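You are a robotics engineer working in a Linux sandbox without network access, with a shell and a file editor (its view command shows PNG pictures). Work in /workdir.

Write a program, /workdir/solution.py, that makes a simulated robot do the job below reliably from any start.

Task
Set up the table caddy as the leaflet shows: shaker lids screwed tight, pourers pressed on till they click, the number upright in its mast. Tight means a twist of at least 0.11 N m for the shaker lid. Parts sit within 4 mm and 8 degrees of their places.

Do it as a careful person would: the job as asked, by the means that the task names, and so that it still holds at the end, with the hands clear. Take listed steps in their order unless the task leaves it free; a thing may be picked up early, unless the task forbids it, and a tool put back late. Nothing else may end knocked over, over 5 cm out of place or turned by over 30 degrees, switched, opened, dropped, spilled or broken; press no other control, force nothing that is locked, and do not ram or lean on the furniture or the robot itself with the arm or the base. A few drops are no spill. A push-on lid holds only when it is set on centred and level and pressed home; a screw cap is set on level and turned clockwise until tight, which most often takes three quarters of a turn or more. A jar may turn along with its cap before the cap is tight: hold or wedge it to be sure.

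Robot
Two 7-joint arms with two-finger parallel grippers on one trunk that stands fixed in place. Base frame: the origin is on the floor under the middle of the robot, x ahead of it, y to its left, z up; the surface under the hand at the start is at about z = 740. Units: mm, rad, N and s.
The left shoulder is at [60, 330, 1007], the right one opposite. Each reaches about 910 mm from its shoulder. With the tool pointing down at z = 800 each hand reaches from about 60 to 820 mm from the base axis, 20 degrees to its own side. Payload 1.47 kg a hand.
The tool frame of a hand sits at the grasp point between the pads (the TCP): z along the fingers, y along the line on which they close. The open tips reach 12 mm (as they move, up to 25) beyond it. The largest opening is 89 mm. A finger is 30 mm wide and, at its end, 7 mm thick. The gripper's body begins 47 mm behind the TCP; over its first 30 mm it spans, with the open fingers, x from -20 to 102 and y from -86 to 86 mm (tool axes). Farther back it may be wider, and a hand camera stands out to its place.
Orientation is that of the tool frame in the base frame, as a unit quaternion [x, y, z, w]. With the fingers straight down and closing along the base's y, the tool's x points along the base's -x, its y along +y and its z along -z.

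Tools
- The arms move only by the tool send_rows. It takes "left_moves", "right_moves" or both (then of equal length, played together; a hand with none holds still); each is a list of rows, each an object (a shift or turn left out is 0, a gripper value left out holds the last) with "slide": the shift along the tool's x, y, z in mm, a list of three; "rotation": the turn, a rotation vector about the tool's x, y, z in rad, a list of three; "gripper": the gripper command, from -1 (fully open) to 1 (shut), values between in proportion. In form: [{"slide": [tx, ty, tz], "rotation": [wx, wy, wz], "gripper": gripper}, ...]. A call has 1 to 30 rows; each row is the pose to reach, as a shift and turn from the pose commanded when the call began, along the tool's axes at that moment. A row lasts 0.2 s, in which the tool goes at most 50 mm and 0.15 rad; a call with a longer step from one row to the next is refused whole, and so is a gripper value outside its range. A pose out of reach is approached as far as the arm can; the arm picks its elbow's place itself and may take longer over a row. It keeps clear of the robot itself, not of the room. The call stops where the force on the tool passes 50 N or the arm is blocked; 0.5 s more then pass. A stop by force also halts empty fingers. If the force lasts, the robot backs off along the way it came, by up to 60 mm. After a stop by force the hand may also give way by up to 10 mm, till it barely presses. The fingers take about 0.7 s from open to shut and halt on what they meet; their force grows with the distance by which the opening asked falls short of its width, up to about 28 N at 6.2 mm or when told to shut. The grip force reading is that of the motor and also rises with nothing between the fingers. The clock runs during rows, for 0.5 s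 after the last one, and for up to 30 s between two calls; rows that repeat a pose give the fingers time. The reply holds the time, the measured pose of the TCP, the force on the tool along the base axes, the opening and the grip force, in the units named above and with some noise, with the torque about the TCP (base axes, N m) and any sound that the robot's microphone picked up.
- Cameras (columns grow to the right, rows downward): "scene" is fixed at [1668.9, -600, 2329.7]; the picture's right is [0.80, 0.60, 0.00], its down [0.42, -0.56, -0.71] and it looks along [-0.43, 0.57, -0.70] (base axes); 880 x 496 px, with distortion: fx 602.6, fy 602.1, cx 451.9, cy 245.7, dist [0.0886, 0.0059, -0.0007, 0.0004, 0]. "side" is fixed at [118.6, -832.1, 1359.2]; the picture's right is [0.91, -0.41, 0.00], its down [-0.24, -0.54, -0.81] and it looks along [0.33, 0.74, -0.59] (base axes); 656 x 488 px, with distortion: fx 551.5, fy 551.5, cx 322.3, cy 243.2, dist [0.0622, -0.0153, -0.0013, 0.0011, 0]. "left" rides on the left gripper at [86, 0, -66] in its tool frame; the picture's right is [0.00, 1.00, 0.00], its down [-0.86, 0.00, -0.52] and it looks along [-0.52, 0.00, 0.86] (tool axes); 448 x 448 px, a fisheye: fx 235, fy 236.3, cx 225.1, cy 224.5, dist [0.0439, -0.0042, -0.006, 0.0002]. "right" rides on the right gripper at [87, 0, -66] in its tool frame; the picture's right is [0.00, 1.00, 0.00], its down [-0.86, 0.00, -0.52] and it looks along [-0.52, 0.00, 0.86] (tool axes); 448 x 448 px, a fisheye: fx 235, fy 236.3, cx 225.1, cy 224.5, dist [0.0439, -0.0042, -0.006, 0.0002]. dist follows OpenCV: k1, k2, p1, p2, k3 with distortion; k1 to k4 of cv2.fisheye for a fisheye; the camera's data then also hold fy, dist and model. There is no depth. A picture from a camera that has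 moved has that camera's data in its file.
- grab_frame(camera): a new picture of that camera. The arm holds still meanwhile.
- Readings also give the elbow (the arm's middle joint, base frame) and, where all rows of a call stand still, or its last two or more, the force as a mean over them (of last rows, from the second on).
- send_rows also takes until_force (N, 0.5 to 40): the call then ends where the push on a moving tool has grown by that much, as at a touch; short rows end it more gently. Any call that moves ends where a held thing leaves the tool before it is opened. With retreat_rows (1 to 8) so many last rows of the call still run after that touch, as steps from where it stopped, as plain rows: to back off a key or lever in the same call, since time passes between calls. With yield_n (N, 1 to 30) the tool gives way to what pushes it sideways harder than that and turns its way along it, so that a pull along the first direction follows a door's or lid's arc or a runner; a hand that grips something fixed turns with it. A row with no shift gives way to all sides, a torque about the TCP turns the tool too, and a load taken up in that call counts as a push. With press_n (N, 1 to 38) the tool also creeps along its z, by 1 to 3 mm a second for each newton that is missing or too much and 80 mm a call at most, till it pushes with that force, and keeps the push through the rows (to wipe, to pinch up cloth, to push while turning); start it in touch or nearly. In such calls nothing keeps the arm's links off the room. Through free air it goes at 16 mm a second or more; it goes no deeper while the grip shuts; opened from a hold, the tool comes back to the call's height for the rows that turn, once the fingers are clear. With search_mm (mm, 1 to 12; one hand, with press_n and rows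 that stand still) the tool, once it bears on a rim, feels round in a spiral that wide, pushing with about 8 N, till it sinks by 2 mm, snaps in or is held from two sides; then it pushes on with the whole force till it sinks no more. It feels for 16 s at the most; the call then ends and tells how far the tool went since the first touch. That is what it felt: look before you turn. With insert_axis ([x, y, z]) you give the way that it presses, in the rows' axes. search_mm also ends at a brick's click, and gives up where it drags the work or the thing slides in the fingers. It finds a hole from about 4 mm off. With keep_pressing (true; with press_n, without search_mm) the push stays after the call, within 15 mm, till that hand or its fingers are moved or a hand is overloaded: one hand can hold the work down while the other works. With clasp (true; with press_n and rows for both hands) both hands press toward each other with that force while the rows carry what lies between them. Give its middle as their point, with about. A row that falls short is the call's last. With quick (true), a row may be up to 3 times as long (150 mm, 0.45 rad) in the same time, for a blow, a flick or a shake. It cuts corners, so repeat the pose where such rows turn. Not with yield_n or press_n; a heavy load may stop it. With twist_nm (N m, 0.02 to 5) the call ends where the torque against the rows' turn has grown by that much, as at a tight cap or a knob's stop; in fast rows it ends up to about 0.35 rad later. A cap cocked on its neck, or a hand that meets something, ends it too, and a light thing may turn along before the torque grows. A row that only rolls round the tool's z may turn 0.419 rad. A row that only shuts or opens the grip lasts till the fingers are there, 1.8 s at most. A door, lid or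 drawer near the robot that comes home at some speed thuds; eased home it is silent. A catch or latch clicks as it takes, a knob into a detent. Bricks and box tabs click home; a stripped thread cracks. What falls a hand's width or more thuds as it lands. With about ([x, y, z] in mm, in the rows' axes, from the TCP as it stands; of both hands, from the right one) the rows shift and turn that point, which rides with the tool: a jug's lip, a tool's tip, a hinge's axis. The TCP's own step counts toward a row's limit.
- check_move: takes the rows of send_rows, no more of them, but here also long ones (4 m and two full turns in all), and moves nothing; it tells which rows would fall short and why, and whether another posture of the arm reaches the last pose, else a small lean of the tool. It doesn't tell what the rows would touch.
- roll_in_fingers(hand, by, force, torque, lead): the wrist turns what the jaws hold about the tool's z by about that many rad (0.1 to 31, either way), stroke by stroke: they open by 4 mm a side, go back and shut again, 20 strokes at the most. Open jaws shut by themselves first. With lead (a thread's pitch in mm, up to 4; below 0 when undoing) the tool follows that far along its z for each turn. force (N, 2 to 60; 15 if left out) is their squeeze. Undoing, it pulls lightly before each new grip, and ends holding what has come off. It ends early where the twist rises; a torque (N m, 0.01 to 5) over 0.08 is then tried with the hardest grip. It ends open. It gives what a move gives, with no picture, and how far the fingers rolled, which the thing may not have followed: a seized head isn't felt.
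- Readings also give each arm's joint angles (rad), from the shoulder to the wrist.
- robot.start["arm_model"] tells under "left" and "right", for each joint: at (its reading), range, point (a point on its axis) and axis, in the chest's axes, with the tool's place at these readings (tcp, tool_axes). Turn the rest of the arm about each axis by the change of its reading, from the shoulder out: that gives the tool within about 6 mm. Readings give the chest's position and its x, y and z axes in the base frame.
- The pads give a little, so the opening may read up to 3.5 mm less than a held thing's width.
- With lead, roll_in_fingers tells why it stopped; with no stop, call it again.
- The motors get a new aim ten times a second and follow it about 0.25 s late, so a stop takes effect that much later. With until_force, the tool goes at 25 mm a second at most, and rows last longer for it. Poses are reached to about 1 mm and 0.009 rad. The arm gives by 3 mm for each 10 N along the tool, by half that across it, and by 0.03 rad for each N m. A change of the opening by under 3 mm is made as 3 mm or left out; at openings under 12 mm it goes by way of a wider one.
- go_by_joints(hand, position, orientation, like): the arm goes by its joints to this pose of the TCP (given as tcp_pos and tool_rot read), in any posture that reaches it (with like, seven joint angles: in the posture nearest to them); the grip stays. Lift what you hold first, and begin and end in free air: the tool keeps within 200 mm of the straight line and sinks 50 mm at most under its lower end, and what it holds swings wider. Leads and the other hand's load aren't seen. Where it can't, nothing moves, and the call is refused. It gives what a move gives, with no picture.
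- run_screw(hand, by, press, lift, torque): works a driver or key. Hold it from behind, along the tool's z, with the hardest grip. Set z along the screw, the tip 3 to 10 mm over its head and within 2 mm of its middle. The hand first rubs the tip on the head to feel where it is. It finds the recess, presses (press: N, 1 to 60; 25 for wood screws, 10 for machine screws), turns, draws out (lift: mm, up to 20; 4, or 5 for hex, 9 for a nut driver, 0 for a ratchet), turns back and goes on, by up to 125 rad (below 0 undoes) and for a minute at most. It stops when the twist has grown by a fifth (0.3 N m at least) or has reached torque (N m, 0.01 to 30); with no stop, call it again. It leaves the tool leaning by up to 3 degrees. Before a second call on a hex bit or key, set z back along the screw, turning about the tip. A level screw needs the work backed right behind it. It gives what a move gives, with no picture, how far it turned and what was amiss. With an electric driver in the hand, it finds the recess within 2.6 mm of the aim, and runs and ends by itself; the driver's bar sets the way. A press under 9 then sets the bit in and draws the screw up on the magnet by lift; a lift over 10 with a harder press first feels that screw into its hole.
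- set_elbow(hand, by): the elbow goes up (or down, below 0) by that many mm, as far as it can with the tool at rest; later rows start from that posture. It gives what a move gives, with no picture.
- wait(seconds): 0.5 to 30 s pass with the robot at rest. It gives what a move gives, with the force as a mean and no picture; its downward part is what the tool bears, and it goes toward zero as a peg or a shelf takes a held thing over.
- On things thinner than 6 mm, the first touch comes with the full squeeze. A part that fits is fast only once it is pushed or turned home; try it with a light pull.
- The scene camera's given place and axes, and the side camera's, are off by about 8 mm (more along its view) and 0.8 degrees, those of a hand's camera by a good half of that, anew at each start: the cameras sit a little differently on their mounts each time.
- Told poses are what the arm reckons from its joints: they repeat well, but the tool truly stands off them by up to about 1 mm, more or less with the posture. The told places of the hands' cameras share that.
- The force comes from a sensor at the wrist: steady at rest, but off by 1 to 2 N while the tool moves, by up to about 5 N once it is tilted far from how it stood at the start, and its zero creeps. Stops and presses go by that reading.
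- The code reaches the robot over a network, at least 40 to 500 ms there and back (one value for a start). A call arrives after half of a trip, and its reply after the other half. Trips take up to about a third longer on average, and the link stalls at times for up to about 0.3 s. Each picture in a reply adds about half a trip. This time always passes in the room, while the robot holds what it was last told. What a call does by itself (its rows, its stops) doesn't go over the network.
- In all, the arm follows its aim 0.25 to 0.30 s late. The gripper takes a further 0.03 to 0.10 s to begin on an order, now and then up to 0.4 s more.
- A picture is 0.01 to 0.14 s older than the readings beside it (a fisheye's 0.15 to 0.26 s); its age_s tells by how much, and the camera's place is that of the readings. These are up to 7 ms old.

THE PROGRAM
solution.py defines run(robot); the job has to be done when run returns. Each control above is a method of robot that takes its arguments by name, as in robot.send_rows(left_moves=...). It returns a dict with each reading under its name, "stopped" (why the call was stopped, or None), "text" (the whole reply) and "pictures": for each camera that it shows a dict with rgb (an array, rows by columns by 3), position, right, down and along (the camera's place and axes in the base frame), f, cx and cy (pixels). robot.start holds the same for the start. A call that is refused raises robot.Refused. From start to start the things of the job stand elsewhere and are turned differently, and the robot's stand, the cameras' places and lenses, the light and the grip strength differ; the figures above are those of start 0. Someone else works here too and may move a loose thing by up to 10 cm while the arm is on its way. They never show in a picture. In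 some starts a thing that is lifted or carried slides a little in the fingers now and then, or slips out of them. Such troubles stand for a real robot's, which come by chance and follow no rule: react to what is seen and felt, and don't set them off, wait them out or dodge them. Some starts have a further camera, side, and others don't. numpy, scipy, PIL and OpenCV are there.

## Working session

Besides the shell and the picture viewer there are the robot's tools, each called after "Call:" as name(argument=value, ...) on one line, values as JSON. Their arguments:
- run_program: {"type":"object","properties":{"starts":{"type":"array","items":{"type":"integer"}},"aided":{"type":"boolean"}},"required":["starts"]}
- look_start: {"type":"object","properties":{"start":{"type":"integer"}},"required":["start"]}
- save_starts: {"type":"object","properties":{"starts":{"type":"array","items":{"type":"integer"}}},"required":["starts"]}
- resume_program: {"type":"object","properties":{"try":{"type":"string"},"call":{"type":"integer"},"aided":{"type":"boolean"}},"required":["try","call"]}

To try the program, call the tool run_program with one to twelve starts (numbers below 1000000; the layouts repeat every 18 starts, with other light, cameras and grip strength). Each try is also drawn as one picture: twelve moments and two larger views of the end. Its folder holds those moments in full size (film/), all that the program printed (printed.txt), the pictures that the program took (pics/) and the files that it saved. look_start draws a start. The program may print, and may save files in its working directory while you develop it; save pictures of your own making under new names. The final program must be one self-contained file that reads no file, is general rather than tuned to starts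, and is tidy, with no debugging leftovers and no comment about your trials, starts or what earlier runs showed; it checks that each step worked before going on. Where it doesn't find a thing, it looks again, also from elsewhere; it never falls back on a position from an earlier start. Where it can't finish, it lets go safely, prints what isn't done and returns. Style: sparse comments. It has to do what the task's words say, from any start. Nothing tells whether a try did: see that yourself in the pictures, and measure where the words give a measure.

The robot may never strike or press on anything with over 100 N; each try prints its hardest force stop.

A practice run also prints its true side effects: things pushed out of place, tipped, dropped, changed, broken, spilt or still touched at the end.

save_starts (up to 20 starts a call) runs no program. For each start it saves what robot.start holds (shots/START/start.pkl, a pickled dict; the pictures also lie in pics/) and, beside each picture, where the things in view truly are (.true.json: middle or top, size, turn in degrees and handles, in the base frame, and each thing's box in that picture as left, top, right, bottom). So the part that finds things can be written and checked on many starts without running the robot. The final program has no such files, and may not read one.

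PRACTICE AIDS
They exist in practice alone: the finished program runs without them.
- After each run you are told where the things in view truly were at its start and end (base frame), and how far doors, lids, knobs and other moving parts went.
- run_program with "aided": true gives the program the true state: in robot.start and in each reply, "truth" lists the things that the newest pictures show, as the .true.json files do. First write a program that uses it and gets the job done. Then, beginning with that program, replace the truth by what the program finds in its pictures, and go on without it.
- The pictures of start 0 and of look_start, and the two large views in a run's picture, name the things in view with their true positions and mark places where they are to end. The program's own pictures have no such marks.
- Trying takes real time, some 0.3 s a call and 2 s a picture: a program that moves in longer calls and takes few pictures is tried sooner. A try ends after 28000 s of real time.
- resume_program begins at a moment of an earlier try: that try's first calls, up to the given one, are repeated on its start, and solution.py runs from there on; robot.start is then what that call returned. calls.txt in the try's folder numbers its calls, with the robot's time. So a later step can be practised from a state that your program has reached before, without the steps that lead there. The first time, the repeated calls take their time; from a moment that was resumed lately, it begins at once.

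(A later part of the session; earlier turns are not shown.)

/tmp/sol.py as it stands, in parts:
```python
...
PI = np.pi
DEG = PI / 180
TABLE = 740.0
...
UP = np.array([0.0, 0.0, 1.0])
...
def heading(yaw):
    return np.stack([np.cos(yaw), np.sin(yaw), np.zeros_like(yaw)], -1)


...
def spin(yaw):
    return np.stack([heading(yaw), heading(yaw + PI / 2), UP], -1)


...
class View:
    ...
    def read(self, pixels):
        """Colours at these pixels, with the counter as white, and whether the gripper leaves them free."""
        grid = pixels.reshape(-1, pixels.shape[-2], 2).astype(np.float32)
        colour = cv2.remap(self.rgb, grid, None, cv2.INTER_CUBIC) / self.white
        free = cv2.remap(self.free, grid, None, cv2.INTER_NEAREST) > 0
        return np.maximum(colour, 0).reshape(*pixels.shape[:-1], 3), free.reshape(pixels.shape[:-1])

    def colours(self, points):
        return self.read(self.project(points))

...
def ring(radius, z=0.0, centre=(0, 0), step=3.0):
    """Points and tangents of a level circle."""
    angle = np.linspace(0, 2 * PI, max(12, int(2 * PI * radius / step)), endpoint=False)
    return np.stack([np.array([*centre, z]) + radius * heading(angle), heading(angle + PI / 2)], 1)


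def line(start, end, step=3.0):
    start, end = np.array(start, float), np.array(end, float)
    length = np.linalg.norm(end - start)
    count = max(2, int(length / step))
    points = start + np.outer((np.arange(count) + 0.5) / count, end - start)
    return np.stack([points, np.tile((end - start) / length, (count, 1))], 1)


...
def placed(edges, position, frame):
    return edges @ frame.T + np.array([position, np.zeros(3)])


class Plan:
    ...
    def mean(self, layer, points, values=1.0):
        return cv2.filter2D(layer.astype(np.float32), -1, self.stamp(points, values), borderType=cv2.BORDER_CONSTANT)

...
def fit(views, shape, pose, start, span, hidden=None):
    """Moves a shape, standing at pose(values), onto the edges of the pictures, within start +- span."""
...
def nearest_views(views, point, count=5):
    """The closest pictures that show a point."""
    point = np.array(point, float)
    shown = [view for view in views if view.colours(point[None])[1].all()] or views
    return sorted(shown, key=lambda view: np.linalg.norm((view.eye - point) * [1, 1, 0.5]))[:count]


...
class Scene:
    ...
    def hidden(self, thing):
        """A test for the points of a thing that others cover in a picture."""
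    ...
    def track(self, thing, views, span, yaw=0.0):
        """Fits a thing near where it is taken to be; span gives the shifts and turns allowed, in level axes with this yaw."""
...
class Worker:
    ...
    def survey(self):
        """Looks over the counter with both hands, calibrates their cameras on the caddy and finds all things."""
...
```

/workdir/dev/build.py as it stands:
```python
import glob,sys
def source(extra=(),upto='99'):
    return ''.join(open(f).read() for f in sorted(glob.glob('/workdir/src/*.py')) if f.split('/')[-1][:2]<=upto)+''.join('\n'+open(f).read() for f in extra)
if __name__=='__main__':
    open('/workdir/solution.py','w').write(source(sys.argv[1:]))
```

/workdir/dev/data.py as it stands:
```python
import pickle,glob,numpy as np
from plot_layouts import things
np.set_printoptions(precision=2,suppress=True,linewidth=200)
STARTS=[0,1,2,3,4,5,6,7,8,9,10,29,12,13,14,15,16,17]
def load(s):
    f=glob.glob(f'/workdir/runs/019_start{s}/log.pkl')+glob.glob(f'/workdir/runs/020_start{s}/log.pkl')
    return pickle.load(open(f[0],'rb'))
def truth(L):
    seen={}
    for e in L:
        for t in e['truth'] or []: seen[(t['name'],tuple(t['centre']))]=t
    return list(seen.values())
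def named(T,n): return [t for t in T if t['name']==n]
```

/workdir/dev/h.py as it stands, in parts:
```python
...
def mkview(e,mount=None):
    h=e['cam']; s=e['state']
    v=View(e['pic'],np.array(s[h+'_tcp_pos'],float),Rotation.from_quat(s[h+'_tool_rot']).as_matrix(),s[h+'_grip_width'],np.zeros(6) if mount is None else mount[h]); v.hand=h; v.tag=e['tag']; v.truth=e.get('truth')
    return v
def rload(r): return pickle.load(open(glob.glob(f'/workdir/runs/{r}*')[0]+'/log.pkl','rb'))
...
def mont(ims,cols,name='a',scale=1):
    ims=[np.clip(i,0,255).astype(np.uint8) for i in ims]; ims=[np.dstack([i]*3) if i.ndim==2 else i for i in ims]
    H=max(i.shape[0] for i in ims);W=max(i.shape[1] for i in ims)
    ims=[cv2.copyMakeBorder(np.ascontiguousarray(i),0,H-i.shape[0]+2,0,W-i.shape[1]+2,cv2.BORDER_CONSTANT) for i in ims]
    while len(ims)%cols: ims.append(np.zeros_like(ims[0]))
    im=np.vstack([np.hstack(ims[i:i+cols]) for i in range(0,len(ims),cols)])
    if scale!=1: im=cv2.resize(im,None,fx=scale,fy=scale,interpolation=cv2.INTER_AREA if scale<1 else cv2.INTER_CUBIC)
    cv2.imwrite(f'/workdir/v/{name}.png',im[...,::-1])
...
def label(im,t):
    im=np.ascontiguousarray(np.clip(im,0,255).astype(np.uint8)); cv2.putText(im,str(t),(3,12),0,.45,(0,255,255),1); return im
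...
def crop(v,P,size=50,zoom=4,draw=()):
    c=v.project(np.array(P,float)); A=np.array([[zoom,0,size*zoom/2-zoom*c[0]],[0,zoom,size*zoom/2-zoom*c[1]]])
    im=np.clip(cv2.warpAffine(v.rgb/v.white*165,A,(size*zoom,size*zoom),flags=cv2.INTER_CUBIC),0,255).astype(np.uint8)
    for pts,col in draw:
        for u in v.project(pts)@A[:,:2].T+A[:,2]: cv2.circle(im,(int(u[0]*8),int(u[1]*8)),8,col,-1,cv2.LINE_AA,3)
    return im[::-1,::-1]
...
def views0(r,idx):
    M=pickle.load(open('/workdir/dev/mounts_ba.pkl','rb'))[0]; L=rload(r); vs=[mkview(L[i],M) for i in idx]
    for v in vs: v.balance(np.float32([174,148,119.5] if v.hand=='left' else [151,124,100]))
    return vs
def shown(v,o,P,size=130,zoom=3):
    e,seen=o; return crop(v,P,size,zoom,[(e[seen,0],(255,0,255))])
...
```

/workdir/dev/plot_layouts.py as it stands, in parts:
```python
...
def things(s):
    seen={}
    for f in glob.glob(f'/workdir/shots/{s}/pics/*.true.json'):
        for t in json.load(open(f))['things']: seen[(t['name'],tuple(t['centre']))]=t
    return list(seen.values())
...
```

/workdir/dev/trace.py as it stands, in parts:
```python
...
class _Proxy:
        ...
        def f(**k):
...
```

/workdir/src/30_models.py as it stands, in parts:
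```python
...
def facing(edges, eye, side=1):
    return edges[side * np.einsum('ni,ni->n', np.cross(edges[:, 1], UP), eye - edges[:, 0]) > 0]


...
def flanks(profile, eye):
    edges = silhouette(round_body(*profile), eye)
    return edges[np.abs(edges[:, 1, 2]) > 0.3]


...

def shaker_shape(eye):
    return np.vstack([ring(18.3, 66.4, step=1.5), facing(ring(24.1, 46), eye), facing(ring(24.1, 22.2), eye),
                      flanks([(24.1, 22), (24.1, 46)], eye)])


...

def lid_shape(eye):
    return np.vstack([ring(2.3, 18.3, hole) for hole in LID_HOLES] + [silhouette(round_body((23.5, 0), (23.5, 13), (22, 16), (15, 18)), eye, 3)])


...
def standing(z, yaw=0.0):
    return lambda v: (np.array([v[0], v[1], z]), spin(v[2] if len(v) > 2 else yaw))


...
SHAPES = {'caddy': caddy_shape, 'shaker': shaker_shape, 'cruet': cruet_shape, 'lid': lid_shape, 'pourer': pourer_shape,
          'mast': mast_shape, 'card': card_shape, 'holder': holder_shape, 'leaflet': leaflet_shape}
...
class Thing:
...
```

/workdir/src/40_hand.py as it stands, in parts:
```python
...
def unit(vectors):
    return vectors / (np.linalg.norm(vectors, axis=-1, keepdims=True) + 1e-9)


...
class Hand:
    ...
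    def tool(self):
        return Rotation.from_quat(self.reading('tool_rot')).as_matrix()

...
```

```bash
cd /workdir && cut -c1-260 runs/022_start0/notes.txt
```

```text
[2 5s]    > r 19  [ 310.1 -449.7 1052.3] -50.1 0.2 F [0.1, 0.2, 0.4] Tz 0.01 w 88.8 j67 [1.442, 0.442]  
[3 6s]    > r 3  [ 309.8 -450.4 1050.4] -50.1 -0.3 F [0.0, -0.2, 0.3] Tz 0.0 w 88.8 j67 [1.447, 0.442]  
[4 8s]    > l 1 {'g': -1.0} [462.  -26.1 995.5] 180.0 0.0 F [-0.1, -0.1, -0.1] Tz 0.01 w 88.8 j67 [1.232, -2.405]  
[6 13s]    > l 22  [ 512.6   -3.3 1054.8] -23.4 8.5 F [-0.1, 0.0, -0.2] Tz 0.0 w 88.8 j67 [1.204, 0.232]  
[7 15s]    > l 5  [ 519.8   -0.4 1059.6] -0.1 10.4 F [-0.2, -0.1, 0.0] Tz 0.0 w 88.8 j67 [1.223, 0.677]  
[8 15s]   look 0
[9 20s]    > l 1 {'g': -1.0} [ 519.8   -0.4 1059.5] -0.1 10.4 F [-0.1, 0.0, 0.1] Tz 0.0 w 88.8 j67 [1.223, 0.677]  
[11 23s]    > l 10  [359.8 -99.8 994.6] -0.0 10.0 F [0.0, 0.1, 0.1] Tz 0.0 w 88.8 j67 [1.08, 1.093]  
[12 25s]    > l 3  [ 359.6 -100.   984.7] -0.1 9.8 F [0.0, 0.0, 0.1] Tz 0.0 w 88.8 j67 [1.066, 1.094]  
[13 25s]   look 1
[15 27s]    > l 3  [359.8 -99.7 990.8] -0.1 9.8 F [-0.1, 0.0, -0.1] Tz 0.0 w 88.8 j67 [1.082, 1.091]  
[16 30s]    > l 9  [ 389.2   60.1 1029.9] -29.6 15.4 F [-0.1, 0.2, 0.1] Tz -0.01 w 88.8 j67 [0.953, 0.318]  
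[17 30s]   look 2
[19 34s]    > l 11  [ 390.8  129.5 1004. ] -100.1 9.6 F [-0.2, 0.0, -0.1] Tz 0.0 w 88.8 j67 [1.141, -1.094]  
[20 36s]    > l 3  [ 389.8  130.5 1000. ] -100.0 10.3 F [0.0, -0.1, 0.1] Tz 0.0 w 88.8 j67 [1.126, -1.103]  
[21 36s]   look 3
[23 40s]    > l 15  [ 400.4  249.4 1030.3] 0.0 20.3 F [-0.3, -0.1, 0.0] Tz 0.01 w 88.8 j67 [0.972, 0.483]  
[24 40s]   look 4
[26 45s]    > l 13  [ 389.3  219.8 1003. ] 79.9 9.8 F [-0.1, 0.2, 0.1] Tz 0.0 w 88.8 j67 [1.253, 1.815]  
[27 46s]    > l 3  [ 390.   220.7 1000.2] 79.8 9.9 F [-0.2, 0.1, 0.0] Tz 0.0 w 88.8 j67 [1.244, 1.815]  
[28 46s]   look 5
[30 50s]    > l 9  [ 350.2  279.6 1009.4] 135.1 0.1 F [0.0, -0.1, 0.0] Tz 0.0 w 88.8 j67 [1.304, 2.447]  
[31 50s]   look 6
[31 50s] calibrate [-1.3  0.7 -1.2  0.3 -0.  -0.4] [ 348.8 -107.7    3. ] [0.22, 0.19, 0.22, 0.21, 0.24, 0.3]
[33 55s]    > l 13  [ 309.8  449.8 1050.9] 50.1 0.2 F [0.0, -0.2, -0.2] Tz 0.0 w 88.8 j67 [1.522, 0.819]  
[34 56s]    > r 1 {'g': -1.0} [ 309.9 -450.5 1050.3] -50.1 -0.3 F [0.0, 0.1, 0.0] Tz 0.01 w 88.8 j67 [1.445, 0.442]  
[36 60s]    > r 15  [359.6 -99.5 989.6] 0.3 10.0 F [-0.1, -0.1, 0.3] Tz 0.01 w 88.8 j67 [1.028, 0.471]  
[37 62s]    > r 3  [ 359.9 -100.6  985.9] -0.2 10.0 F [0.1, 0.2, 0.1] Tz 0.0 w 88.8 j67 [1.018, 0.478]  
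[38 62s]   look 7
[40 64s]    > r 3  [ 360.  -100.7  996.4] -0.2 10.1 F [0.0, -0.3, 0.3] Tz 0.01 w 88.8 j67 [1.049, 0.476]  
[41 66s]    > r 6  [ 389.4  -59.4 1029.5] 30.0 15.2 F [0.2, 0.2, 0.0] Tz 0.0 w 88.8 j67 [0.96, -0.002]  
[42 66s]   look 8
[44 70s]    > r 11  [ 390.6 -209.9 1004.8] 100.0 9.7 F [0.2, -0.2, 0.1] Tz 0.01 w 88.8 j67 [1.206, -1.552]  
[45 72s]    > r 3  [ 390.  -210.4 1000.3] 99.9 9.7 F [0.0, 0.3, 0.1] Tz 0.0 w 88.8 j67 [1.192, -1.555]  
[46 72s]   look 9
[48 76s]    > r 15  [ 400.2 -330.4 1028.8] 0.1 20.1 F [0.0, -0.1, 0.6] Tz 0.02 w 88.8 j67 [0.96, -0.173]  
[49 76s]   look 10
[51 81s]    > r 13  [ 390.3 -299.8 1002.8] -79.9 9.9 F [0.1, -0.2, 0.0] Tz 0.0 w 88.8 j67 [1.272, 1.204]  
[52 82s]    > r 3  [ 390.  -299.8 1000. ] -79.9 9.9 F [-0.2, 0.1, 0.2] Tz 0.01 w 88.8 j67 [1.265, 1.204]  
[53 82s]   look 11
[55 86s]    > r 9  [ 349.9 -359.8 1010.1] -135.2 -0.2 F [0.1, 0.1, 0.1] Tz 0.0 w 88.8 j67 [1.433, 1.782]  
[56 86s]   look 12
[56 86s] calibrate [-2.8  8.  -3.1  0.7  0.4  0.4] [ 348.9 -108.6    3. ] [0.31, 0.27, 0.21, 0.23, 0.22, 0.28]
[56 86s] stock [] [('caddy', [349.0, -108.0, 740.0]), ('leaflet', [599.0, 26.0, 740.0]), ('holder', [498.0, -291.0, 740.0]), ('mast', [503.0, -246.0, 745.0]), ('card', [494.0, -330.0, 745.0]), ('cheese', [356.0, 268.0, 740.0]), ('chili', [524.0, 120.0, 740.0])
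[56 86s] == seat_jar cheese
[57 86s] TAKE cheese right cost 2.2 yaw -10 lean 0 set -10
[58 107s]    > r 1 {'g': -0.49} [ 349.9 -359.8 1010.1] -135.2 -0.2 F [-0.1, 0.5, 0.2] Tz 0.0 w 66.0 j67 [1.433, 1.782]  
[60 113s]    > r 22  [353.6 163.9 882.3] -30.6 0.1 F [-0.2, 0.1, 0.0] Tz 0.01 w 66.0 j67 [1.182, 1.124]  
[61 115s]    > r 6  [356.6 268.  861.8] -10.3 -0.2 F [-0.2, -0.1, -0.1] Tz 0.01 w 66.0 j67 [1.33, 0.951]  
[62 116s]    > r 3  [357.  268.  850.1] -9.8 0.2 F [-0.1, 0.2, 0.0] Tz 0.01 w 66.0 j67 [1.293, 0.934]  
[63 116s]   look 13
[63 116s]   fit 0 cheese v 13 (12, 12, 0, 0, 0, 0) score 0.38 seen 1.00 d [-0.4 -0.7  0. ] err [-1.1 -0.3  0. ] tilt 0.0/0
[64 118s]    > r 3  [355.5 268.3 837.7] -9.8 -0.1 F [-0.2, -0.1, 0.0] Tz 0.02 w 66.0 j67 [1.285, 0.93]  
[65 121s]    > r 11 {'until_force': 8} [356.2 266.6 795.1] -10.4 -0.2 F [0.0, -0.1, -0.2] Tz 0.01 w 66.0 j67 [1.199, 0.925]  
[66 121s]   look 14
[66 121s]   fit 1 cheese v 14 (5, 5, 0, 0, 0, 0) score 0.37 seen 1.00 d [ 0.3 -0.1  0. ] err [-0.8 -0.4  0. ] tilt 0.0/0
[67 124s]    > r 1 {'g': 1} [356.2 266.8 795.4] -10.3 -0.2 F [-0.2, -0.2, 0.0] Tz 0.0 w 48.1 j67 [1.197, 0.925]  
[68 126s]    > r 5  [356.  266.7 823.2] -10.3 -0.2 F [-0.1, -0.1, -1.7] Tz 0.0 w 48.1 j67 [1.246, 0.934]  
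[68 126s] == bring right  
[70 128s]    > r 4  [355.5 266.9 858.5] -10.3 -0.2 F [-0.2, 0.0, -1.9] Tz 0.0 w 48.1 j67 [1.314, 0.948]  
[71 132s]    > r 15  [420.4 -82.1 904. ] -10.0 -0.1 F [0.1, -0.1, -1.3] Tz 0.01 w 48.1 j67 [0.951, 0.511]  
[72 134s]    > r 5  [422.1 -81.8 839.5] -10.0 -0.0 F [0.1, 0.1, -1.4] Tz 0.01 w 48.1 j67 [0.782, 0.443]  
[73 134s]   look 15
[73 134s]   fit 2 cheese v 15 (5, 0, 10, 0, 6, 0) score 0.53 seen 0.60 d [-9.3 -0.  -2.9] err [-7.5  0.4 -3.9] tilt 4.0/0
[73 134s]   fit 3 cheese v 15 (1.5, 2, 1.5, 0, 2, 0) score 0.53 seen 0.61 d [-0.7 -0.6 -0.3] err [-8.1 -0.1 -4.3] tilt 4.3/0
[73 134s]   fit 4 caddy v 15 (12, 12, 0, 0, 0, 4) score 0.67 seen 0.35 d [-0.9 -0.8  0. ] err [-1.1 -1.   0. ] tilt 0.0/0
[73 134s]   fit 5 caddy v 15 (1.5, 1.5, 2, 0.5, 0.5, 0.5) score 0.69 seen 0.35 d [0.2 0.3 0.7] err [-0.8 -0.7  0.7] tilt 0.3/0
[74 136s]    > r 3  [424.9 -82.6 843.9] -9.9 4.1 F [-0.1, -0.1, -1.1] Tz 0.0 w 48.1 j67 [0.714, 0.492]  
[75 138s]    > r 6  [426.1 -82.9 843.1] -9.9 4.4 F [0.0, 0.0, -1.2] Tz 0.01 w 48.1 j67 [0.7, 0.489]  
[76 141s]    > r 18 {'until_force': 4} [425.8 -82.9 826.2] -9.9 4.4 F [-0.6, -0.3, 0.8] Tz 0.01 w 48.1 j67 [0.661, 0.45]  the force on the tool changed by as much as was asked; the  
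[77 158s]    > r 3 {'press_n': 6, 'search_mm': 4} [428.3 -83.5 826.1] -11.4 4.8 F [0.5, 2.4, 4.1] Tz 0.02 w 48.1 j67 [0.66, 0.454]  {'the right tool went since the first touch': [2.4, -0.4, -0.1]}
[78 160s]    > r 4  [427.8 -85.3 838.9] -11.5 4.3 F [-0.1, -0.2, -1.5] Tz 0.02 w 48.1 j67 [0.709, 0.482]  
[78 160s] == bring right  
[80 162s]    > r 3  [427.3 -84.4 863.1] -11.5 4.4 F [-0.2, 0.0, -1.7] Tz 0.01 w 48.1 j67 [0.761, 0.524]  
[81 164s]    > r 3  [425.3 -83.6 862.6] -10.0 4.4 F [0.3, 0.1, -1.4] Tz 0.0 w 48.1 j67 [0.756, 0.506]  
[82 165s]    > r 3  [425.5 -83.6 843.5] -10.0 4.1 F [0.1, 0.1, -1.4] Tz 0.02 w 48.1 j67 [0.707, 0.475]  
[83 165s]   look 16
[83 165s]   fit 6 cheese v 16 (5, 0, 10, 0, 6, 0) score 0.54 seen 0.62 d [ 0.3 -0.   0.5] err [-7.6 -0.2 -4.2] tilt 0.5/4
[83 165s]   fit 7 cheese v 16 (1.5, 2, 1.5, 0, 2, 0) score 0.53 seen 0.62 d [-0.   0.2  0. ] err [-7.6  0.  -4.2] tilt 0.5/4
[83 165s]   fit 8 caddy v 16 (12, 12, 0, 0, 0, 4) score 0.64 seen 0.31 d [0.5 0.3 0. ] err [-0.6 -0.8  0. ] tilt 0.0/0
[83 165s]   fit 9 caddy v 16 (1.5, 1.5, 2, 0.5, 0.5, 0.5) score 0.66 seen 0.31 d [-0.   0.3  0.9] err [-0.5 -0.5  0.9] tilt 0.5/0
[84 167s]    > r 3  [424.9 -83.  843. ] -10.0 4.4 F [0.2, -0.1, -1.3] Tz 0.01 w 48.1 j67 [0.705, 0.482]  
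[85 170s]    > r 18 {'until_force': 4} [425.5 -83.3 825.9] -10.0 4.5 F [-0.2, -0.2, 0.9] Tz 0.0 w 48.1 j67 [0.665, 0.442]  the force on the tool changed by as much as was asked; the  
[86 188s]    > r 3 {'press_n': 6, 'search_mm': 4} [425.4 -78.  825.3] -10.7 4.7 F [-2.1, -2.1, 5.3] Tz 0.04 w 48.1 j67 [0.672, 0.449]  {'the right tool went since the first touch': [-0.1, 4.9, -0.4]}
[87 189s]    > r 4  [425.8 -77.9 839. ] -10.7 4.8 F [0.0, -0.1, -1.5] Tz 0.0 w 48.1 j67 [0.702, 0.476]  
[87 189s] == bring right  
[89 191s]    > r 3  [426.3 -77.4 863.1] -10.7 4.8 F [0.1, 0.1, -1.2] Tz 0.0 w 48.1 j67 [0.763, 0.513]  
[90 193s]    > r 3  [424.9 -83.5 862.7] -10.3 4.5 F [0.1, 0.1, -1.3] Tz 0.0 w 48.1 j67 [0.754, 0.496]  
[91 194s]    > r 3  [425.2 -84.  843. ] -9.6 4.8 F [0.1, 0.1, -1.3] Tz 0.01 w 48.1 j67 [0.7, 0.471]  
[92 194s]   look 17
[92 194s]   fit 10 cheese v 17 (5, 0, 10, 0, 6, 0) score 0.51 seen 0.63 d [0.2 0.  0.5] err [-8.5  0.6 -4.3] tilt 1.8/6
[92 194s]   fit 11 cheese v 17 (1.5, 2, 1.5, 0, 2, 0) score 0.55 seen 0.61 d [0.5 0.6 0.3] err [-8.   1.1 -4. ] tilt 2.1/6
[92 194s]   fit 12 caddy v 17 (12, 12, 0, 0, 0, 4) score 0.65 seen 0.31 d [1.4 0.6 0. ] err [-0.1 -0.1  0. ] tilt 0.0/0
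[92 194s]   fit 13 caddy v 17 (1.5, 1.5, 2, 0.5, 0.5, 0.5) score 0.67 seen 0.30 d [0.  0.6 1.6] err [0.1 0.5 1.6] tilt 0.6/0
[93 196s]    > r 3  [428.1 -82.  842.4] -10.2 2.6 F [0.4, -0.1, -1.2] Tz 0.01 w 48.1 j67 [0.744, 0.449]  
[94 199s]    > r 18 {'until_force': 4} [428.9 -82.3 825.7] -10.2 2.7 F [-0.3, 0.0, 0.7] Tz 0.01 w 48.1 j67 [0.721, 0.415]  the force on the tool changed by as much as was asked; the  
[95 217s]    > r 3 {'press_n': 6, 'search_mm': 4} [430.5 -82.1 825.3] -11.9 3.0 F [0.4, 1.5, 3.7] Tz 0.01 w 48.1 j67 [0.714, 0.421]  {'the right tool went since the first touch': [1.7, 0.0, -0.3]}
[96 218s]    > r 4  [429.1 -83.5 838.2] -12.0 2.8 F [-0.2, -0.1, -1.8] Tz 0.01 w 48.1 j67 [0.752, 0.45]  
[96 218s] TROUBLE Trouble the cheese does not go in
[96 218s] Traceback (most recent call last):
  File "solution.py", line 1419, in run
    try: _run(_Proxy(robot))
         ~~~~^^^^^^^^^^^^^^^
  File "solution.py", line 1362, in run
    Job(robot).work()
    ~~~~~~~~~~~~~~~^^
  File "solution.py", line 1356, in work
    step(*names)
    ~~~~^^^^^^^^
  File "solution.py", line 1391, in g
    r=f(*a,**k)
  File "solution.py", line 1245, in seat_jar
    self.insert(self.scene[name], Goal((*WELLS[name], 8), self.scene['caddy'], rise=36))
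    ~~~~~~~~~~~^^^^^^^^^^^^^^^^^^^^^^^^^^^^^^^^^^^^^^^^^^^^^^^^^^^^^^^^^^^^^^^^^^^^^^^^^
  File "solution.py", line 1242, in insert
    raise Trouble(f'the {thing.name} does not go in')
<run_path>.Trouble: the cheese does not go in

[96 218s] end real 177
```

```bash
cd /workdir && cat > dev/f.py <<'E'
from h import *
def rdir(r): return sorted(glob.glob(f'/workdir/runs/{r}*'))[0]
def load_run(r):
    d=rdir(r); L=pickle.load(open(d+'/log.pkl','rb')); F=pickle.load(open(d+'/fits.pkl','rb')); return L,F
def rview(L,i):
    e=L[i]; v=mkview(e,{e['cam']:e['mount']}); v.white=e['white']; v.index=i; return v
def scene_of(f):
    sc=Scene(); sc.things=[Thing(*t) for t in f['things']]; t=Thing(f['name'],f['kind'],*f['start']); sc.things.append(t); return sc,t
def showfit(L,f,size=200,zoom=2,raw=False,pos=None,fr=None):
    v=rview(L,f['view']); pos=f['position'] if pos is None else pos; fr=f['frame'] if fr is None else fr
    e=placed(SHAPES[f['kind']]((v.eye-pos)@fr),pos,fr); sc,t=scene_of(f); ok=~sc.hidden(t)(e[:,0],v)&v.colours(e[:,0])[1]
    return crop(v,e[:,0].mean(0),size,zoom,[] if raw else [(e[ok,0],(255,0,255)),(e[~ok,0],(0,160,255))])
if __name__=='__main__':
    r,size,zoom,cols,*idx=sys.argv[1:]; L,F=load_run(r); ims=[]
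    for i in idx:
        raw=i.endswith('r'); k=int(i.rstrip('r')); ims.append(label(showfit(L,F[k],int(size),int(zoom),raw),f"{k} {F[k]['name']} {F[k]['score']:.2f}"))
    mont(ims,int(cols))
E
cd dev && python3 f.py 022 200 2 3 0 1 3 0r 1r 3r
```

```text
(no output)
```

View /workdir/v/a.png

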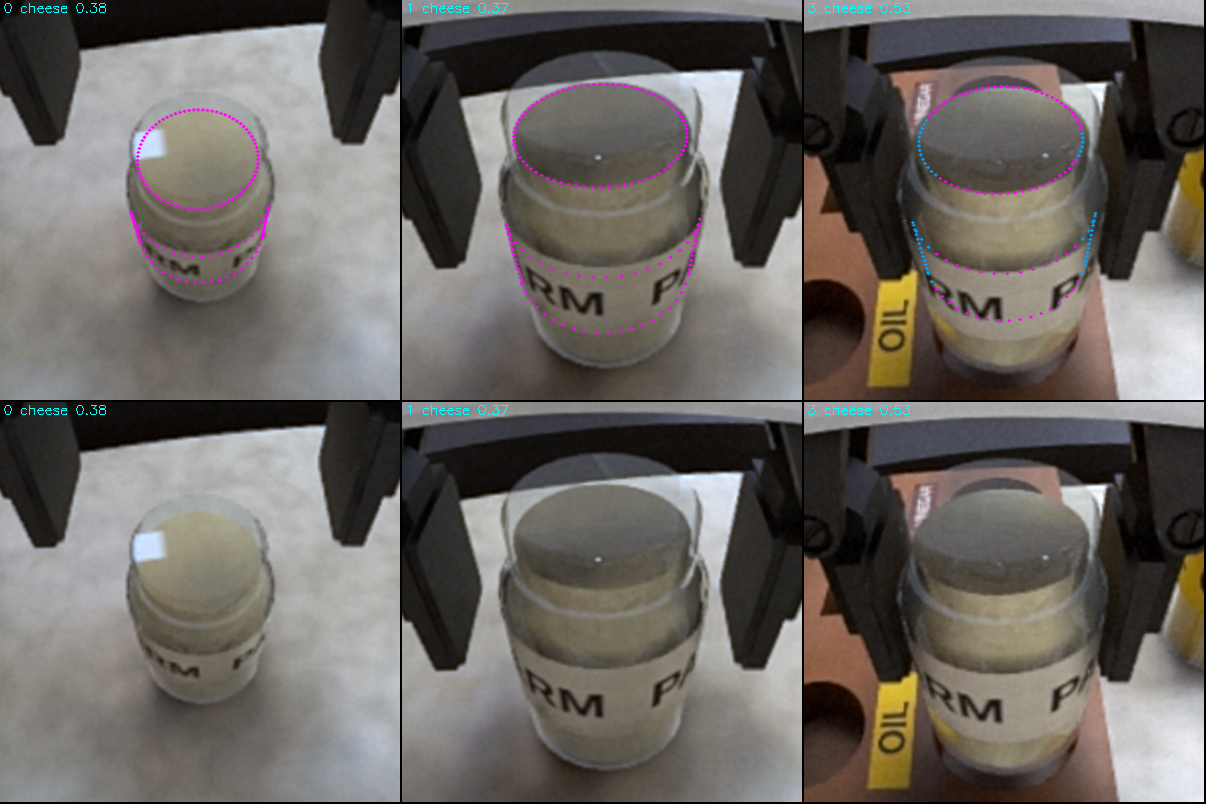

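```bash
cd /workdir/dev && cat > e12.py <<'E'
from f import *
ims=[]
for s in (0,3,7):
    vs,T=survey(s)
    for n,r in(('cheese shaker',24.1),('chili shaker',24.1),('herb shaker',24.1),('oil cruet',21.1),('vinegar cruet',21.1)):
        t=named(T,n)[0]; c=np.array([*t['centre'][:2],TABLE]); kind=n.split()[1]
        f=fit(nearest_views(vs,c+60*UP,5),SHAPES[kind],standing(TABLE),c[:2],(2,2)); c=f.position
        def merit(v):
            d=v.eye-c-40*UP; return np.hypot(*d[:2])/np.linalg.norm(d)**2*v.colours((c+40*UP)[None])[1].all()
        v=max(vs,key=merit); a0=np.arctan2(*(v.eye-c)[1::-1])
        a,z=np.meshgrid(a0+np.linspace(-1,1,120),np.arange(90,-.1,-.25))
        col,_=v.colours(c+r*heading(a)+z[...,None]*UP); im=np.ascontiguousarray(np.clip(col*180,0,255).astype(np.uint8))
        for k in range(0,91,10): cv2.line(im,(0,(90-k)*4),(10,(90-k)*4),(255,0,0),1)
        ims.append(label(im,n[:5]+str(s)))
mont(ims,10)
E
python3 e12.py
```

```text
(no output)
```

View /workdir/v/a.png

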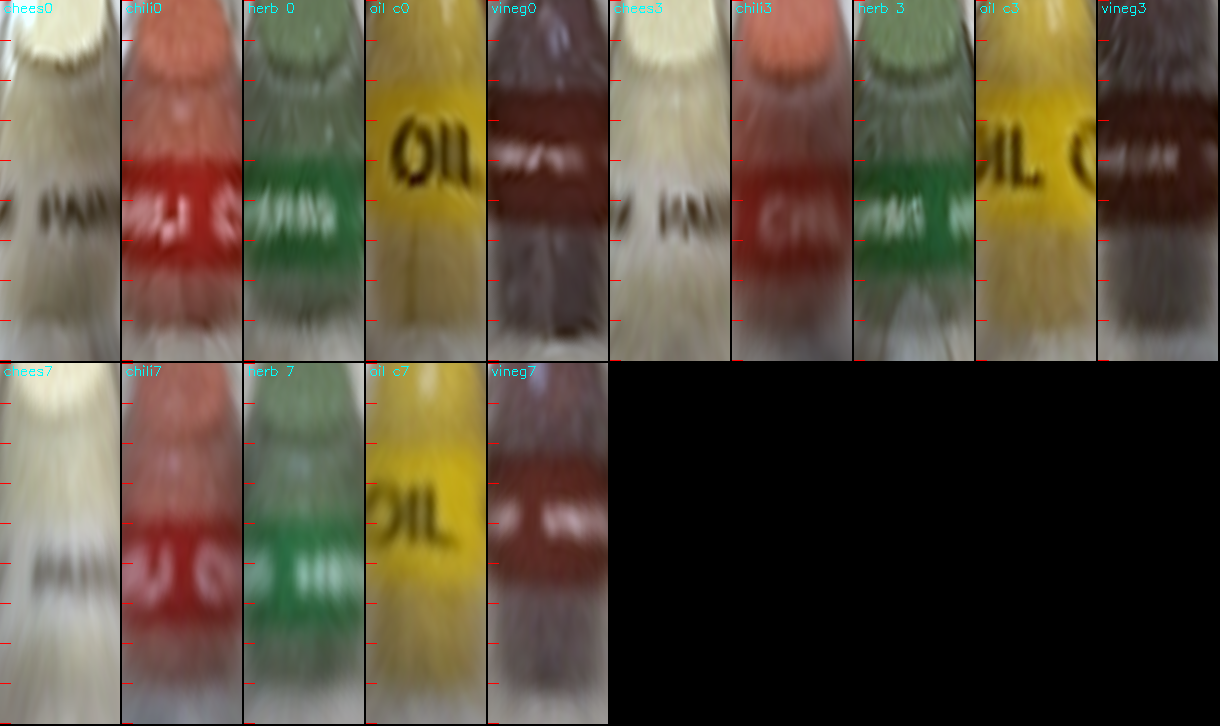

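```bash
cd /workdir/dev && cat > e13.py <<'E'
from f import *
L,F=load_run('022'); ims=[]
for k in (0,1):
    f=F[k]; v=rview(L,f['view']); c=f['position']
    for r in(24.1,):
        a0=np.arctan2(*(v.eye-c)[1::-1])
        a,z=np.meshgrid(a0+np.linspace(-1.25,1.25,300),np.arange(80,-.1,-.125))
        col,_=v.colours(c+r*heading(a)+z[...,None]*UP); im=np.ascontiguousarray(np.clip(col*230,0,255).astype(np.uint8))
        for k in range(0,81,2): cv2.line(im,(0,(80-k)*8),(20 if k%10==0 else 8,(80-k)*8),(255,0,0),1)
        ims.append(im)
mont(ims,10)
E
python3 e13.py; ls /workdir/runs; cat e1.py | head -50
```

```text
002_start2
003_start0
004_start0
005_start0
006_start0
007_start0
008_start0
009_start0
010_start0
011_start0
012_start0
013_start0
014_start0
015_start0
016_start0
017_start0
018_start11
019_start0
019_start1
019_start2
019_start3
019_start4
019_start5
019_start6
019_start7
019_start8
020_start10
020_start12
020_start13
020_start14
020_start15
020_start16
020_start17
020_start29
020_start9
021_start0
022_start0
def run(robot):
    x=X(robot)
    x.go('left',[400,250,1000],DOWN)
    h='right'
    for yaw,p,tilt in [(0,[400,-108,900],0),(0,[380,-108,830],0),(0,[320,-108,830],0),(0,[400,-108,950],15),(45,[380,-80,950],0),(90,[349,-60,950],0),(90,[349,-60,900],0),(90,[349,-108,950],0),(135,[320,-80,950],0),(180,[300,-108,950],0),(180,[300,-108,950],20)]:
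        x.go(h,p,Rz(yaw)@Ry(-tilt)@DOWN); x.snap(h,'caddy')
    x.go(h,[400,-291,950],Rz(180)@DOWN); x.snap(h,'lid')
    x.go(h,[420,-290,950],Rz(180)@DOWN)
    x.go(h,[450,-330,940],Rz(180)@Ry(-20)@DOWN); x.snap(h,'cardback')
    x.go(h,[500,-290,940],Rz(90)@DOWN); x.snap(h,'holder')
    x.go(h,[503,-200,940],Rz(90)@DOWN); x.snap(h,'holder')
    x.go(h,[580,-245,940],Rz(0)@DOWN); x.snap(h,'holder')
    x.go(h,[520,-245,920],Rz(0)@DOWN); x.snap(h,'holder')
    x.go(h,[560,-400,930],Rz(0)@DOWN); x.snap(h,'holder')
    x.go(h,[383,-478,930],Rz(0)@DOWN)
    x.go(h,[383,-478,800],Rz(0)@DOWN); x.snap(h,'pourer')
    x.go(h,[383,-478,790],Rz(78)@DOWN); x.snap(h,'pourer')
    x.go(h,[383,-428,790],Rz(78)@DOWN); x.snap(h,'pourer')
    x.go(h,[450,-500,800],Rz(0)@DOWN)
    for w in (88.8,70,50,30,15,0):
        x.grip(h,w); x.snap(h,'finger')
    x.grip(h,88.8)
    x.go(h,[400,-400,1000],DOWN)
    h='left'
    x.go(h,[332,129,900],DOWN); x.snap(h,'jar')
    x.go(h,[332,129,840],DOWN); x.snap(h,'jar')
    x.go(h,[332,129,900],DOWN)
    x.go(h,[415,129,880],DOWN); x.snap(h,'jar')
    x.go(h,[456,25,880],DOWN); x.snap(h,'jar')
    x.go(h,[370,25,880],DOWN); x.snap(h,'jar')
    x.go(h,[400,200,900],Rz(-90)@DOWN); x.snap(h,'jar')
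    x.go(h,[450,200,900],Rz(-135)@DOWN); x.snap(h,'jar')
    x.go(h,[400,129,900],Rz(-180)@DOWN); x.snap(h,'jar')
    x.go(h,[400,129,900],Rz(-90)@DOWN)
    x.go(h,[420,129,900],DOWN)
    x.go(h,[420,129,850],Ry(-45)@DOWN); x.snap(h,'jarside')
    x.go(h,[470,125,830],Ry(-65)@DOWN); x.snap(h,'jarside')
    x.go(h,[440,10,880],Ry(-65)@DOWN); x.snap(h,'jarside')
    x.go(h,[440,100,1000],DOWN)
    x.go(h,[440,-30,1050],Rz(-90)@Ry(-60)@DOWN)
    x.go('right',[440,-250,980],DOWN); x.snap(h,'gripper')
    x.go('right',[440,-250,980],Rz(90)@DOWN); x.snap(h,'gripper'); x.snap('side','gripper')
    x.grip('right',50); x.snap(h,'gripper')
    x.grip('right',0); x.snap(h,'gripper')
    x.save()
```

View /workdir/v/a.png

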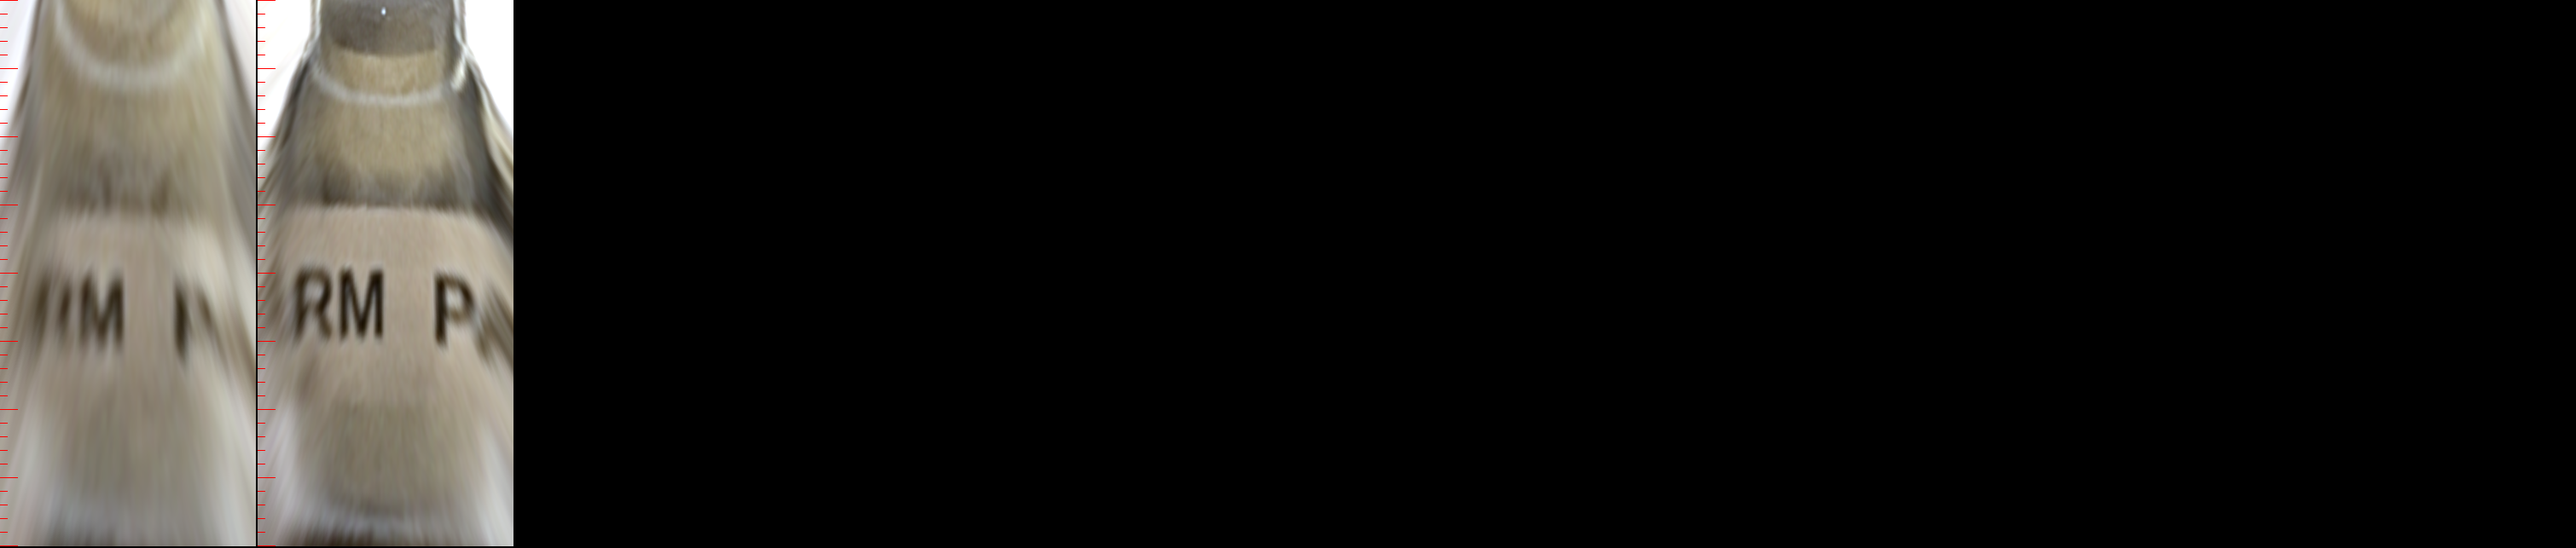

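```bash
cd /workdir/dev && cat > e14.py <<'E'
from f import *
np.set_printoptions(precision=2,suppress=True,linewidth=200)
L=rload('004'); idx=[i for i,e in enumerate(L) if e['tag'] in('jar','jarside')]; vs=views0('004',idx)
ims=[]
def outline(p,v):
    c=np.array([p[0],p[1],TABLE]); eye=v.eye-c
    parts=[]
    for r,z,whole in((p[2],p[3],0),(R,p[4],1),(R,p[5],1)):
        a=np.linspace(0,2*PI,70,endpoint=False); e=np.stack([z*UP+r*heading(a),heading(a+PI/2)],1)
        face=np.einsum('ni,ni->n',np.cross(e[:,1],UP),unit((eye-e[:,0])*[1,1,0]))>0.25
        parts.append((placed(e,c,np.eye(3)),face if whole else face|True))
    for s in(-1,1):
        a=np.arctan2(eye[1],eye[0])+s*np.arccos(min(1,p[6]/np.hypot(*eye[:2]))); b=p[6]*heading(np.array(a))
        z=np.linspace(p[4],p[5],12); e=np.stack([b+z[:,None]*UP,np.tile(UP,(12,1))],1); parts.append((placed(e,c,np.eye(3)),np.ones(12,bool)))
    return cat(parts)
for n,c,p0,R in(('herbs',(332,129),(18.3,66.4,49.6,21.5),24.1),('chili',(524,119),(18.3,66.4,49.6,21.5),24.1),('cheese',(357,268),(18.3,66.4,49.6,21.5),24.1),('oil',(370,25),(12.4,83,67.5,33.5),21.1),('vin',(510,-9),(12.4,83,67.5,33.5),21.1)):
    P=np.array([*c,790.]); g=[v for v in vs if v.colours(P[None])[1].all() and np.linalg.norm(v.eye-P)<270]
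    if len(g)<2: continue
    p,rms=gn(g,outline,[*c,*p0,R],[1]*7); print(n,len(g),p,round(rms,2))
    for v in sorted(g,key=lambda v:np.linalg.norm(v.eye-P))[:3]: ims.append(shown(v,outline(p,v),P,130,2))
mont(ims,6)
E
python3 e14.py
```

```text
herbs 9 [332.15 129.13  18.39  66.44  50.14  21.99  24.16] 0.32
chili 4 [524.11 119.24  18.19  66.52  50.11  22.35  24.13] 0.37
cheese 6 [357.03 268.09  18.49  66.9   50.96  22.8   23.48] 0.34
oil 4 [370.58  25.17  12.29  82.84  67.43  33.42  21.16] 0.36
vin 4 [509.2   -8.55  12.9   83.13  68.25  34.26  21.11] 0.38
```

View /workdir/v/a.png

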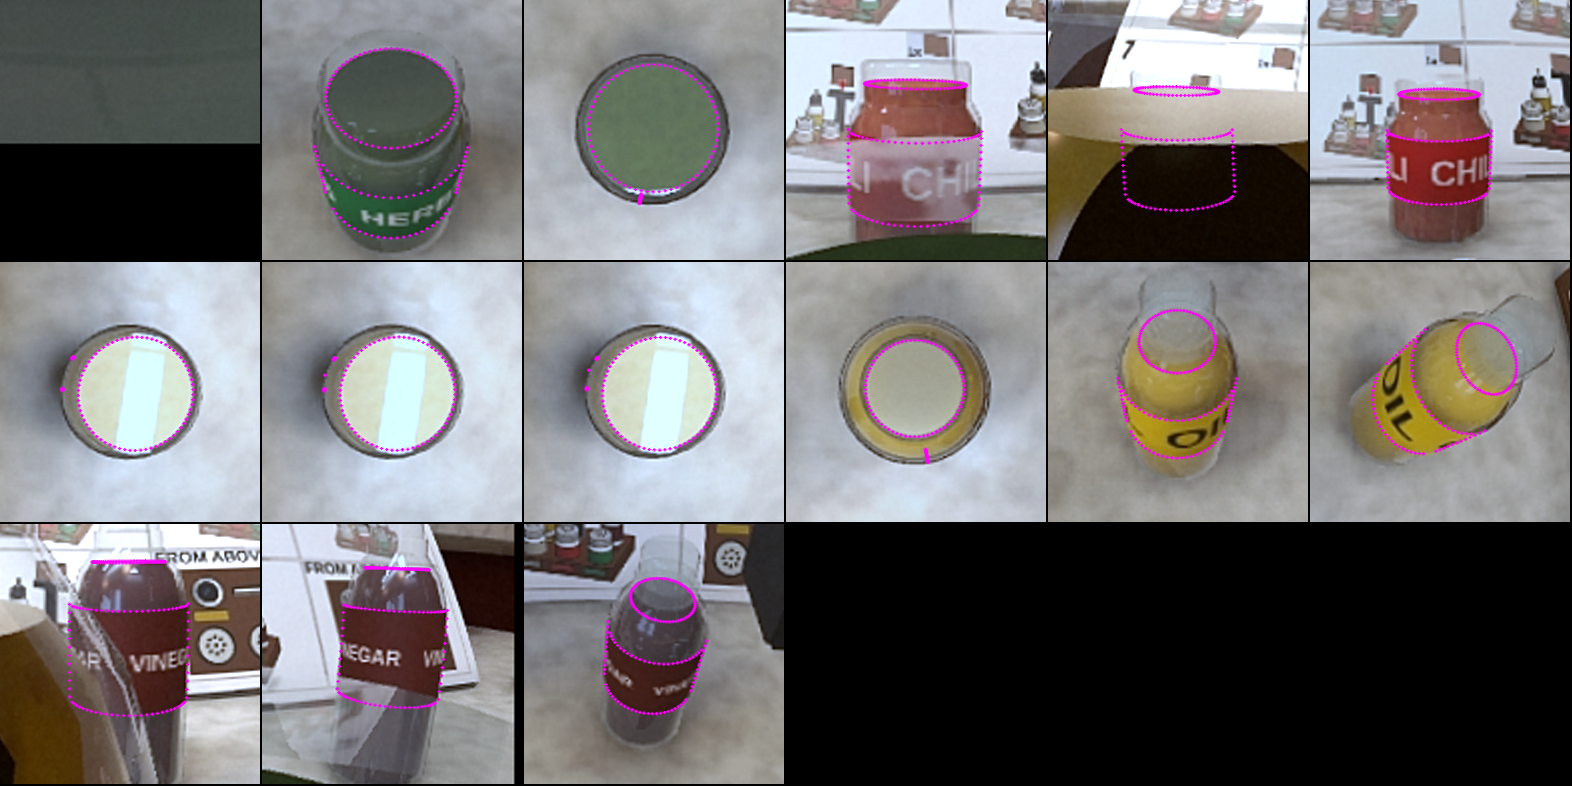

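```bash
cd /workdir && python3 - <<'E'
p='src/30_models.py'; s=open(p).read()
old=s[s.index("def shaker_shape"):s.index("def lid_shape")]
new='''def jar_shape(eye, filling, radius, low, high):
    """The surface of what is in a jar, and its label."""
    return np.vstack([ring(*filling, step=1.5), facing(ring(radius, low, step=2), eye), facing(ring(radius, high, step=2), eye),
                      flanks([(radius, low), (radius, high)], eye)])


def shaker_shape(eye):
    return jar_shape(eye, (18.35, 66.5), 24.15, 22, 50)


def cruet_shape(eye):
    shoulder = [facing(ring(21, 71), eye, -1)] if eye[2] > 83 + 2 * np.hypot(*eye[:2]) else []
    return np.vstack([jar_shape(eye, (12.5, 83), 21.15, 33.6, 67.6)] + shoulder)


'''
s=s.replace(old,new); open(p,'w').write(s)
E
cd dev && cat > e15.py <<'E'
from f import *
np.set_printoptions(precision=2,suppress=True,linewidth=200)
L,F=load_run('022'); ims=[]
for k in (0,1,2,6,10):
    f=F[k]; v=rview(L,f['view']); sc,t=scene_of(f)
    T=named(v.truth,'cheese shaker')[0]
    if k in(6,10): t.frame=Rotation.from_rotvec(spin(f['yaw'])@[0,-4.3*DEG,0]).as_matrix(); t.position=T['centre']-37*t.frame[:,2]
    yaw=np.arctan2(v.tool[0,1],-v.tool[1,1])
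    for span in [(5,0,10,0,6,0),(1.5,2,1.5,0,2,0)]:
        r=sc.track(t,[v],span,yaw); t.position,t.frame=r.position,r.frame
        print(k,round(r.score,2),r.position+37*r.frame[:,2]-T['centre'],np.degrees(np.arccos(r.frame[2,2])).round(1),T['tilt'])
    ims.append(showfit(L,f,200,2,False,r.position,r.frame))
mont(ims,5,scale=.7)
E
python3 e15.py
```

```text
0 0.47 [0.6  0.18 1.68] 0.1 0
0 0.48 [ 0.42 -0.1   1.56] 0.1 0
1 0.56 [-0.1  -0.53  0.76] 0.2 0
1 0.65 [ 0.61 -0.23  1.22] 0.0 0
2 0.63 [-0.05 -0.91  0.16] 0.1 0
2 0.64 [-0.08 -1.11  0.19] 0.1 0
6 0.44 [ 0.53 -0.09  1.07] 4.2 4
6 0.65 [-0.29 -1.22  0.57] 3.7 4
10 0.6 [-0.21  0.04  1.18] 6.1 6
10 0.68 [-0.29 -0.47  1.23] 6.1 6
```

```bash
cd /workdir && python3 dev/build.py dev/trace.py && cat > n.sh <<'E'
#!/bin/bash
# n.sh RUN [from [to]] : brief notes; with from: all lines of these calls
for d in /workdir/runs/$1*; do echo "--- $d"
if [ -z "$2" ]; then grep -E "==|TAKE|TROUBLE|calibrate|Error|no way|REFUSED|end real|stock" $d/notes.txt | grep -vE "== (bring|confirm)" | cut -c1-150
else awk -v a=$2 -v b=${3:-99999} '{n=substr($1,2)+0; if(n>=a&&n<=b)print}' $d/notes.txt | sed 's/the force on the tool changed by as much as was asked.*/FORCE/; s/  */ /g' | cut -c1-230; fi; done
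E
chmod +x n.sh
```

```text
(no output)
```

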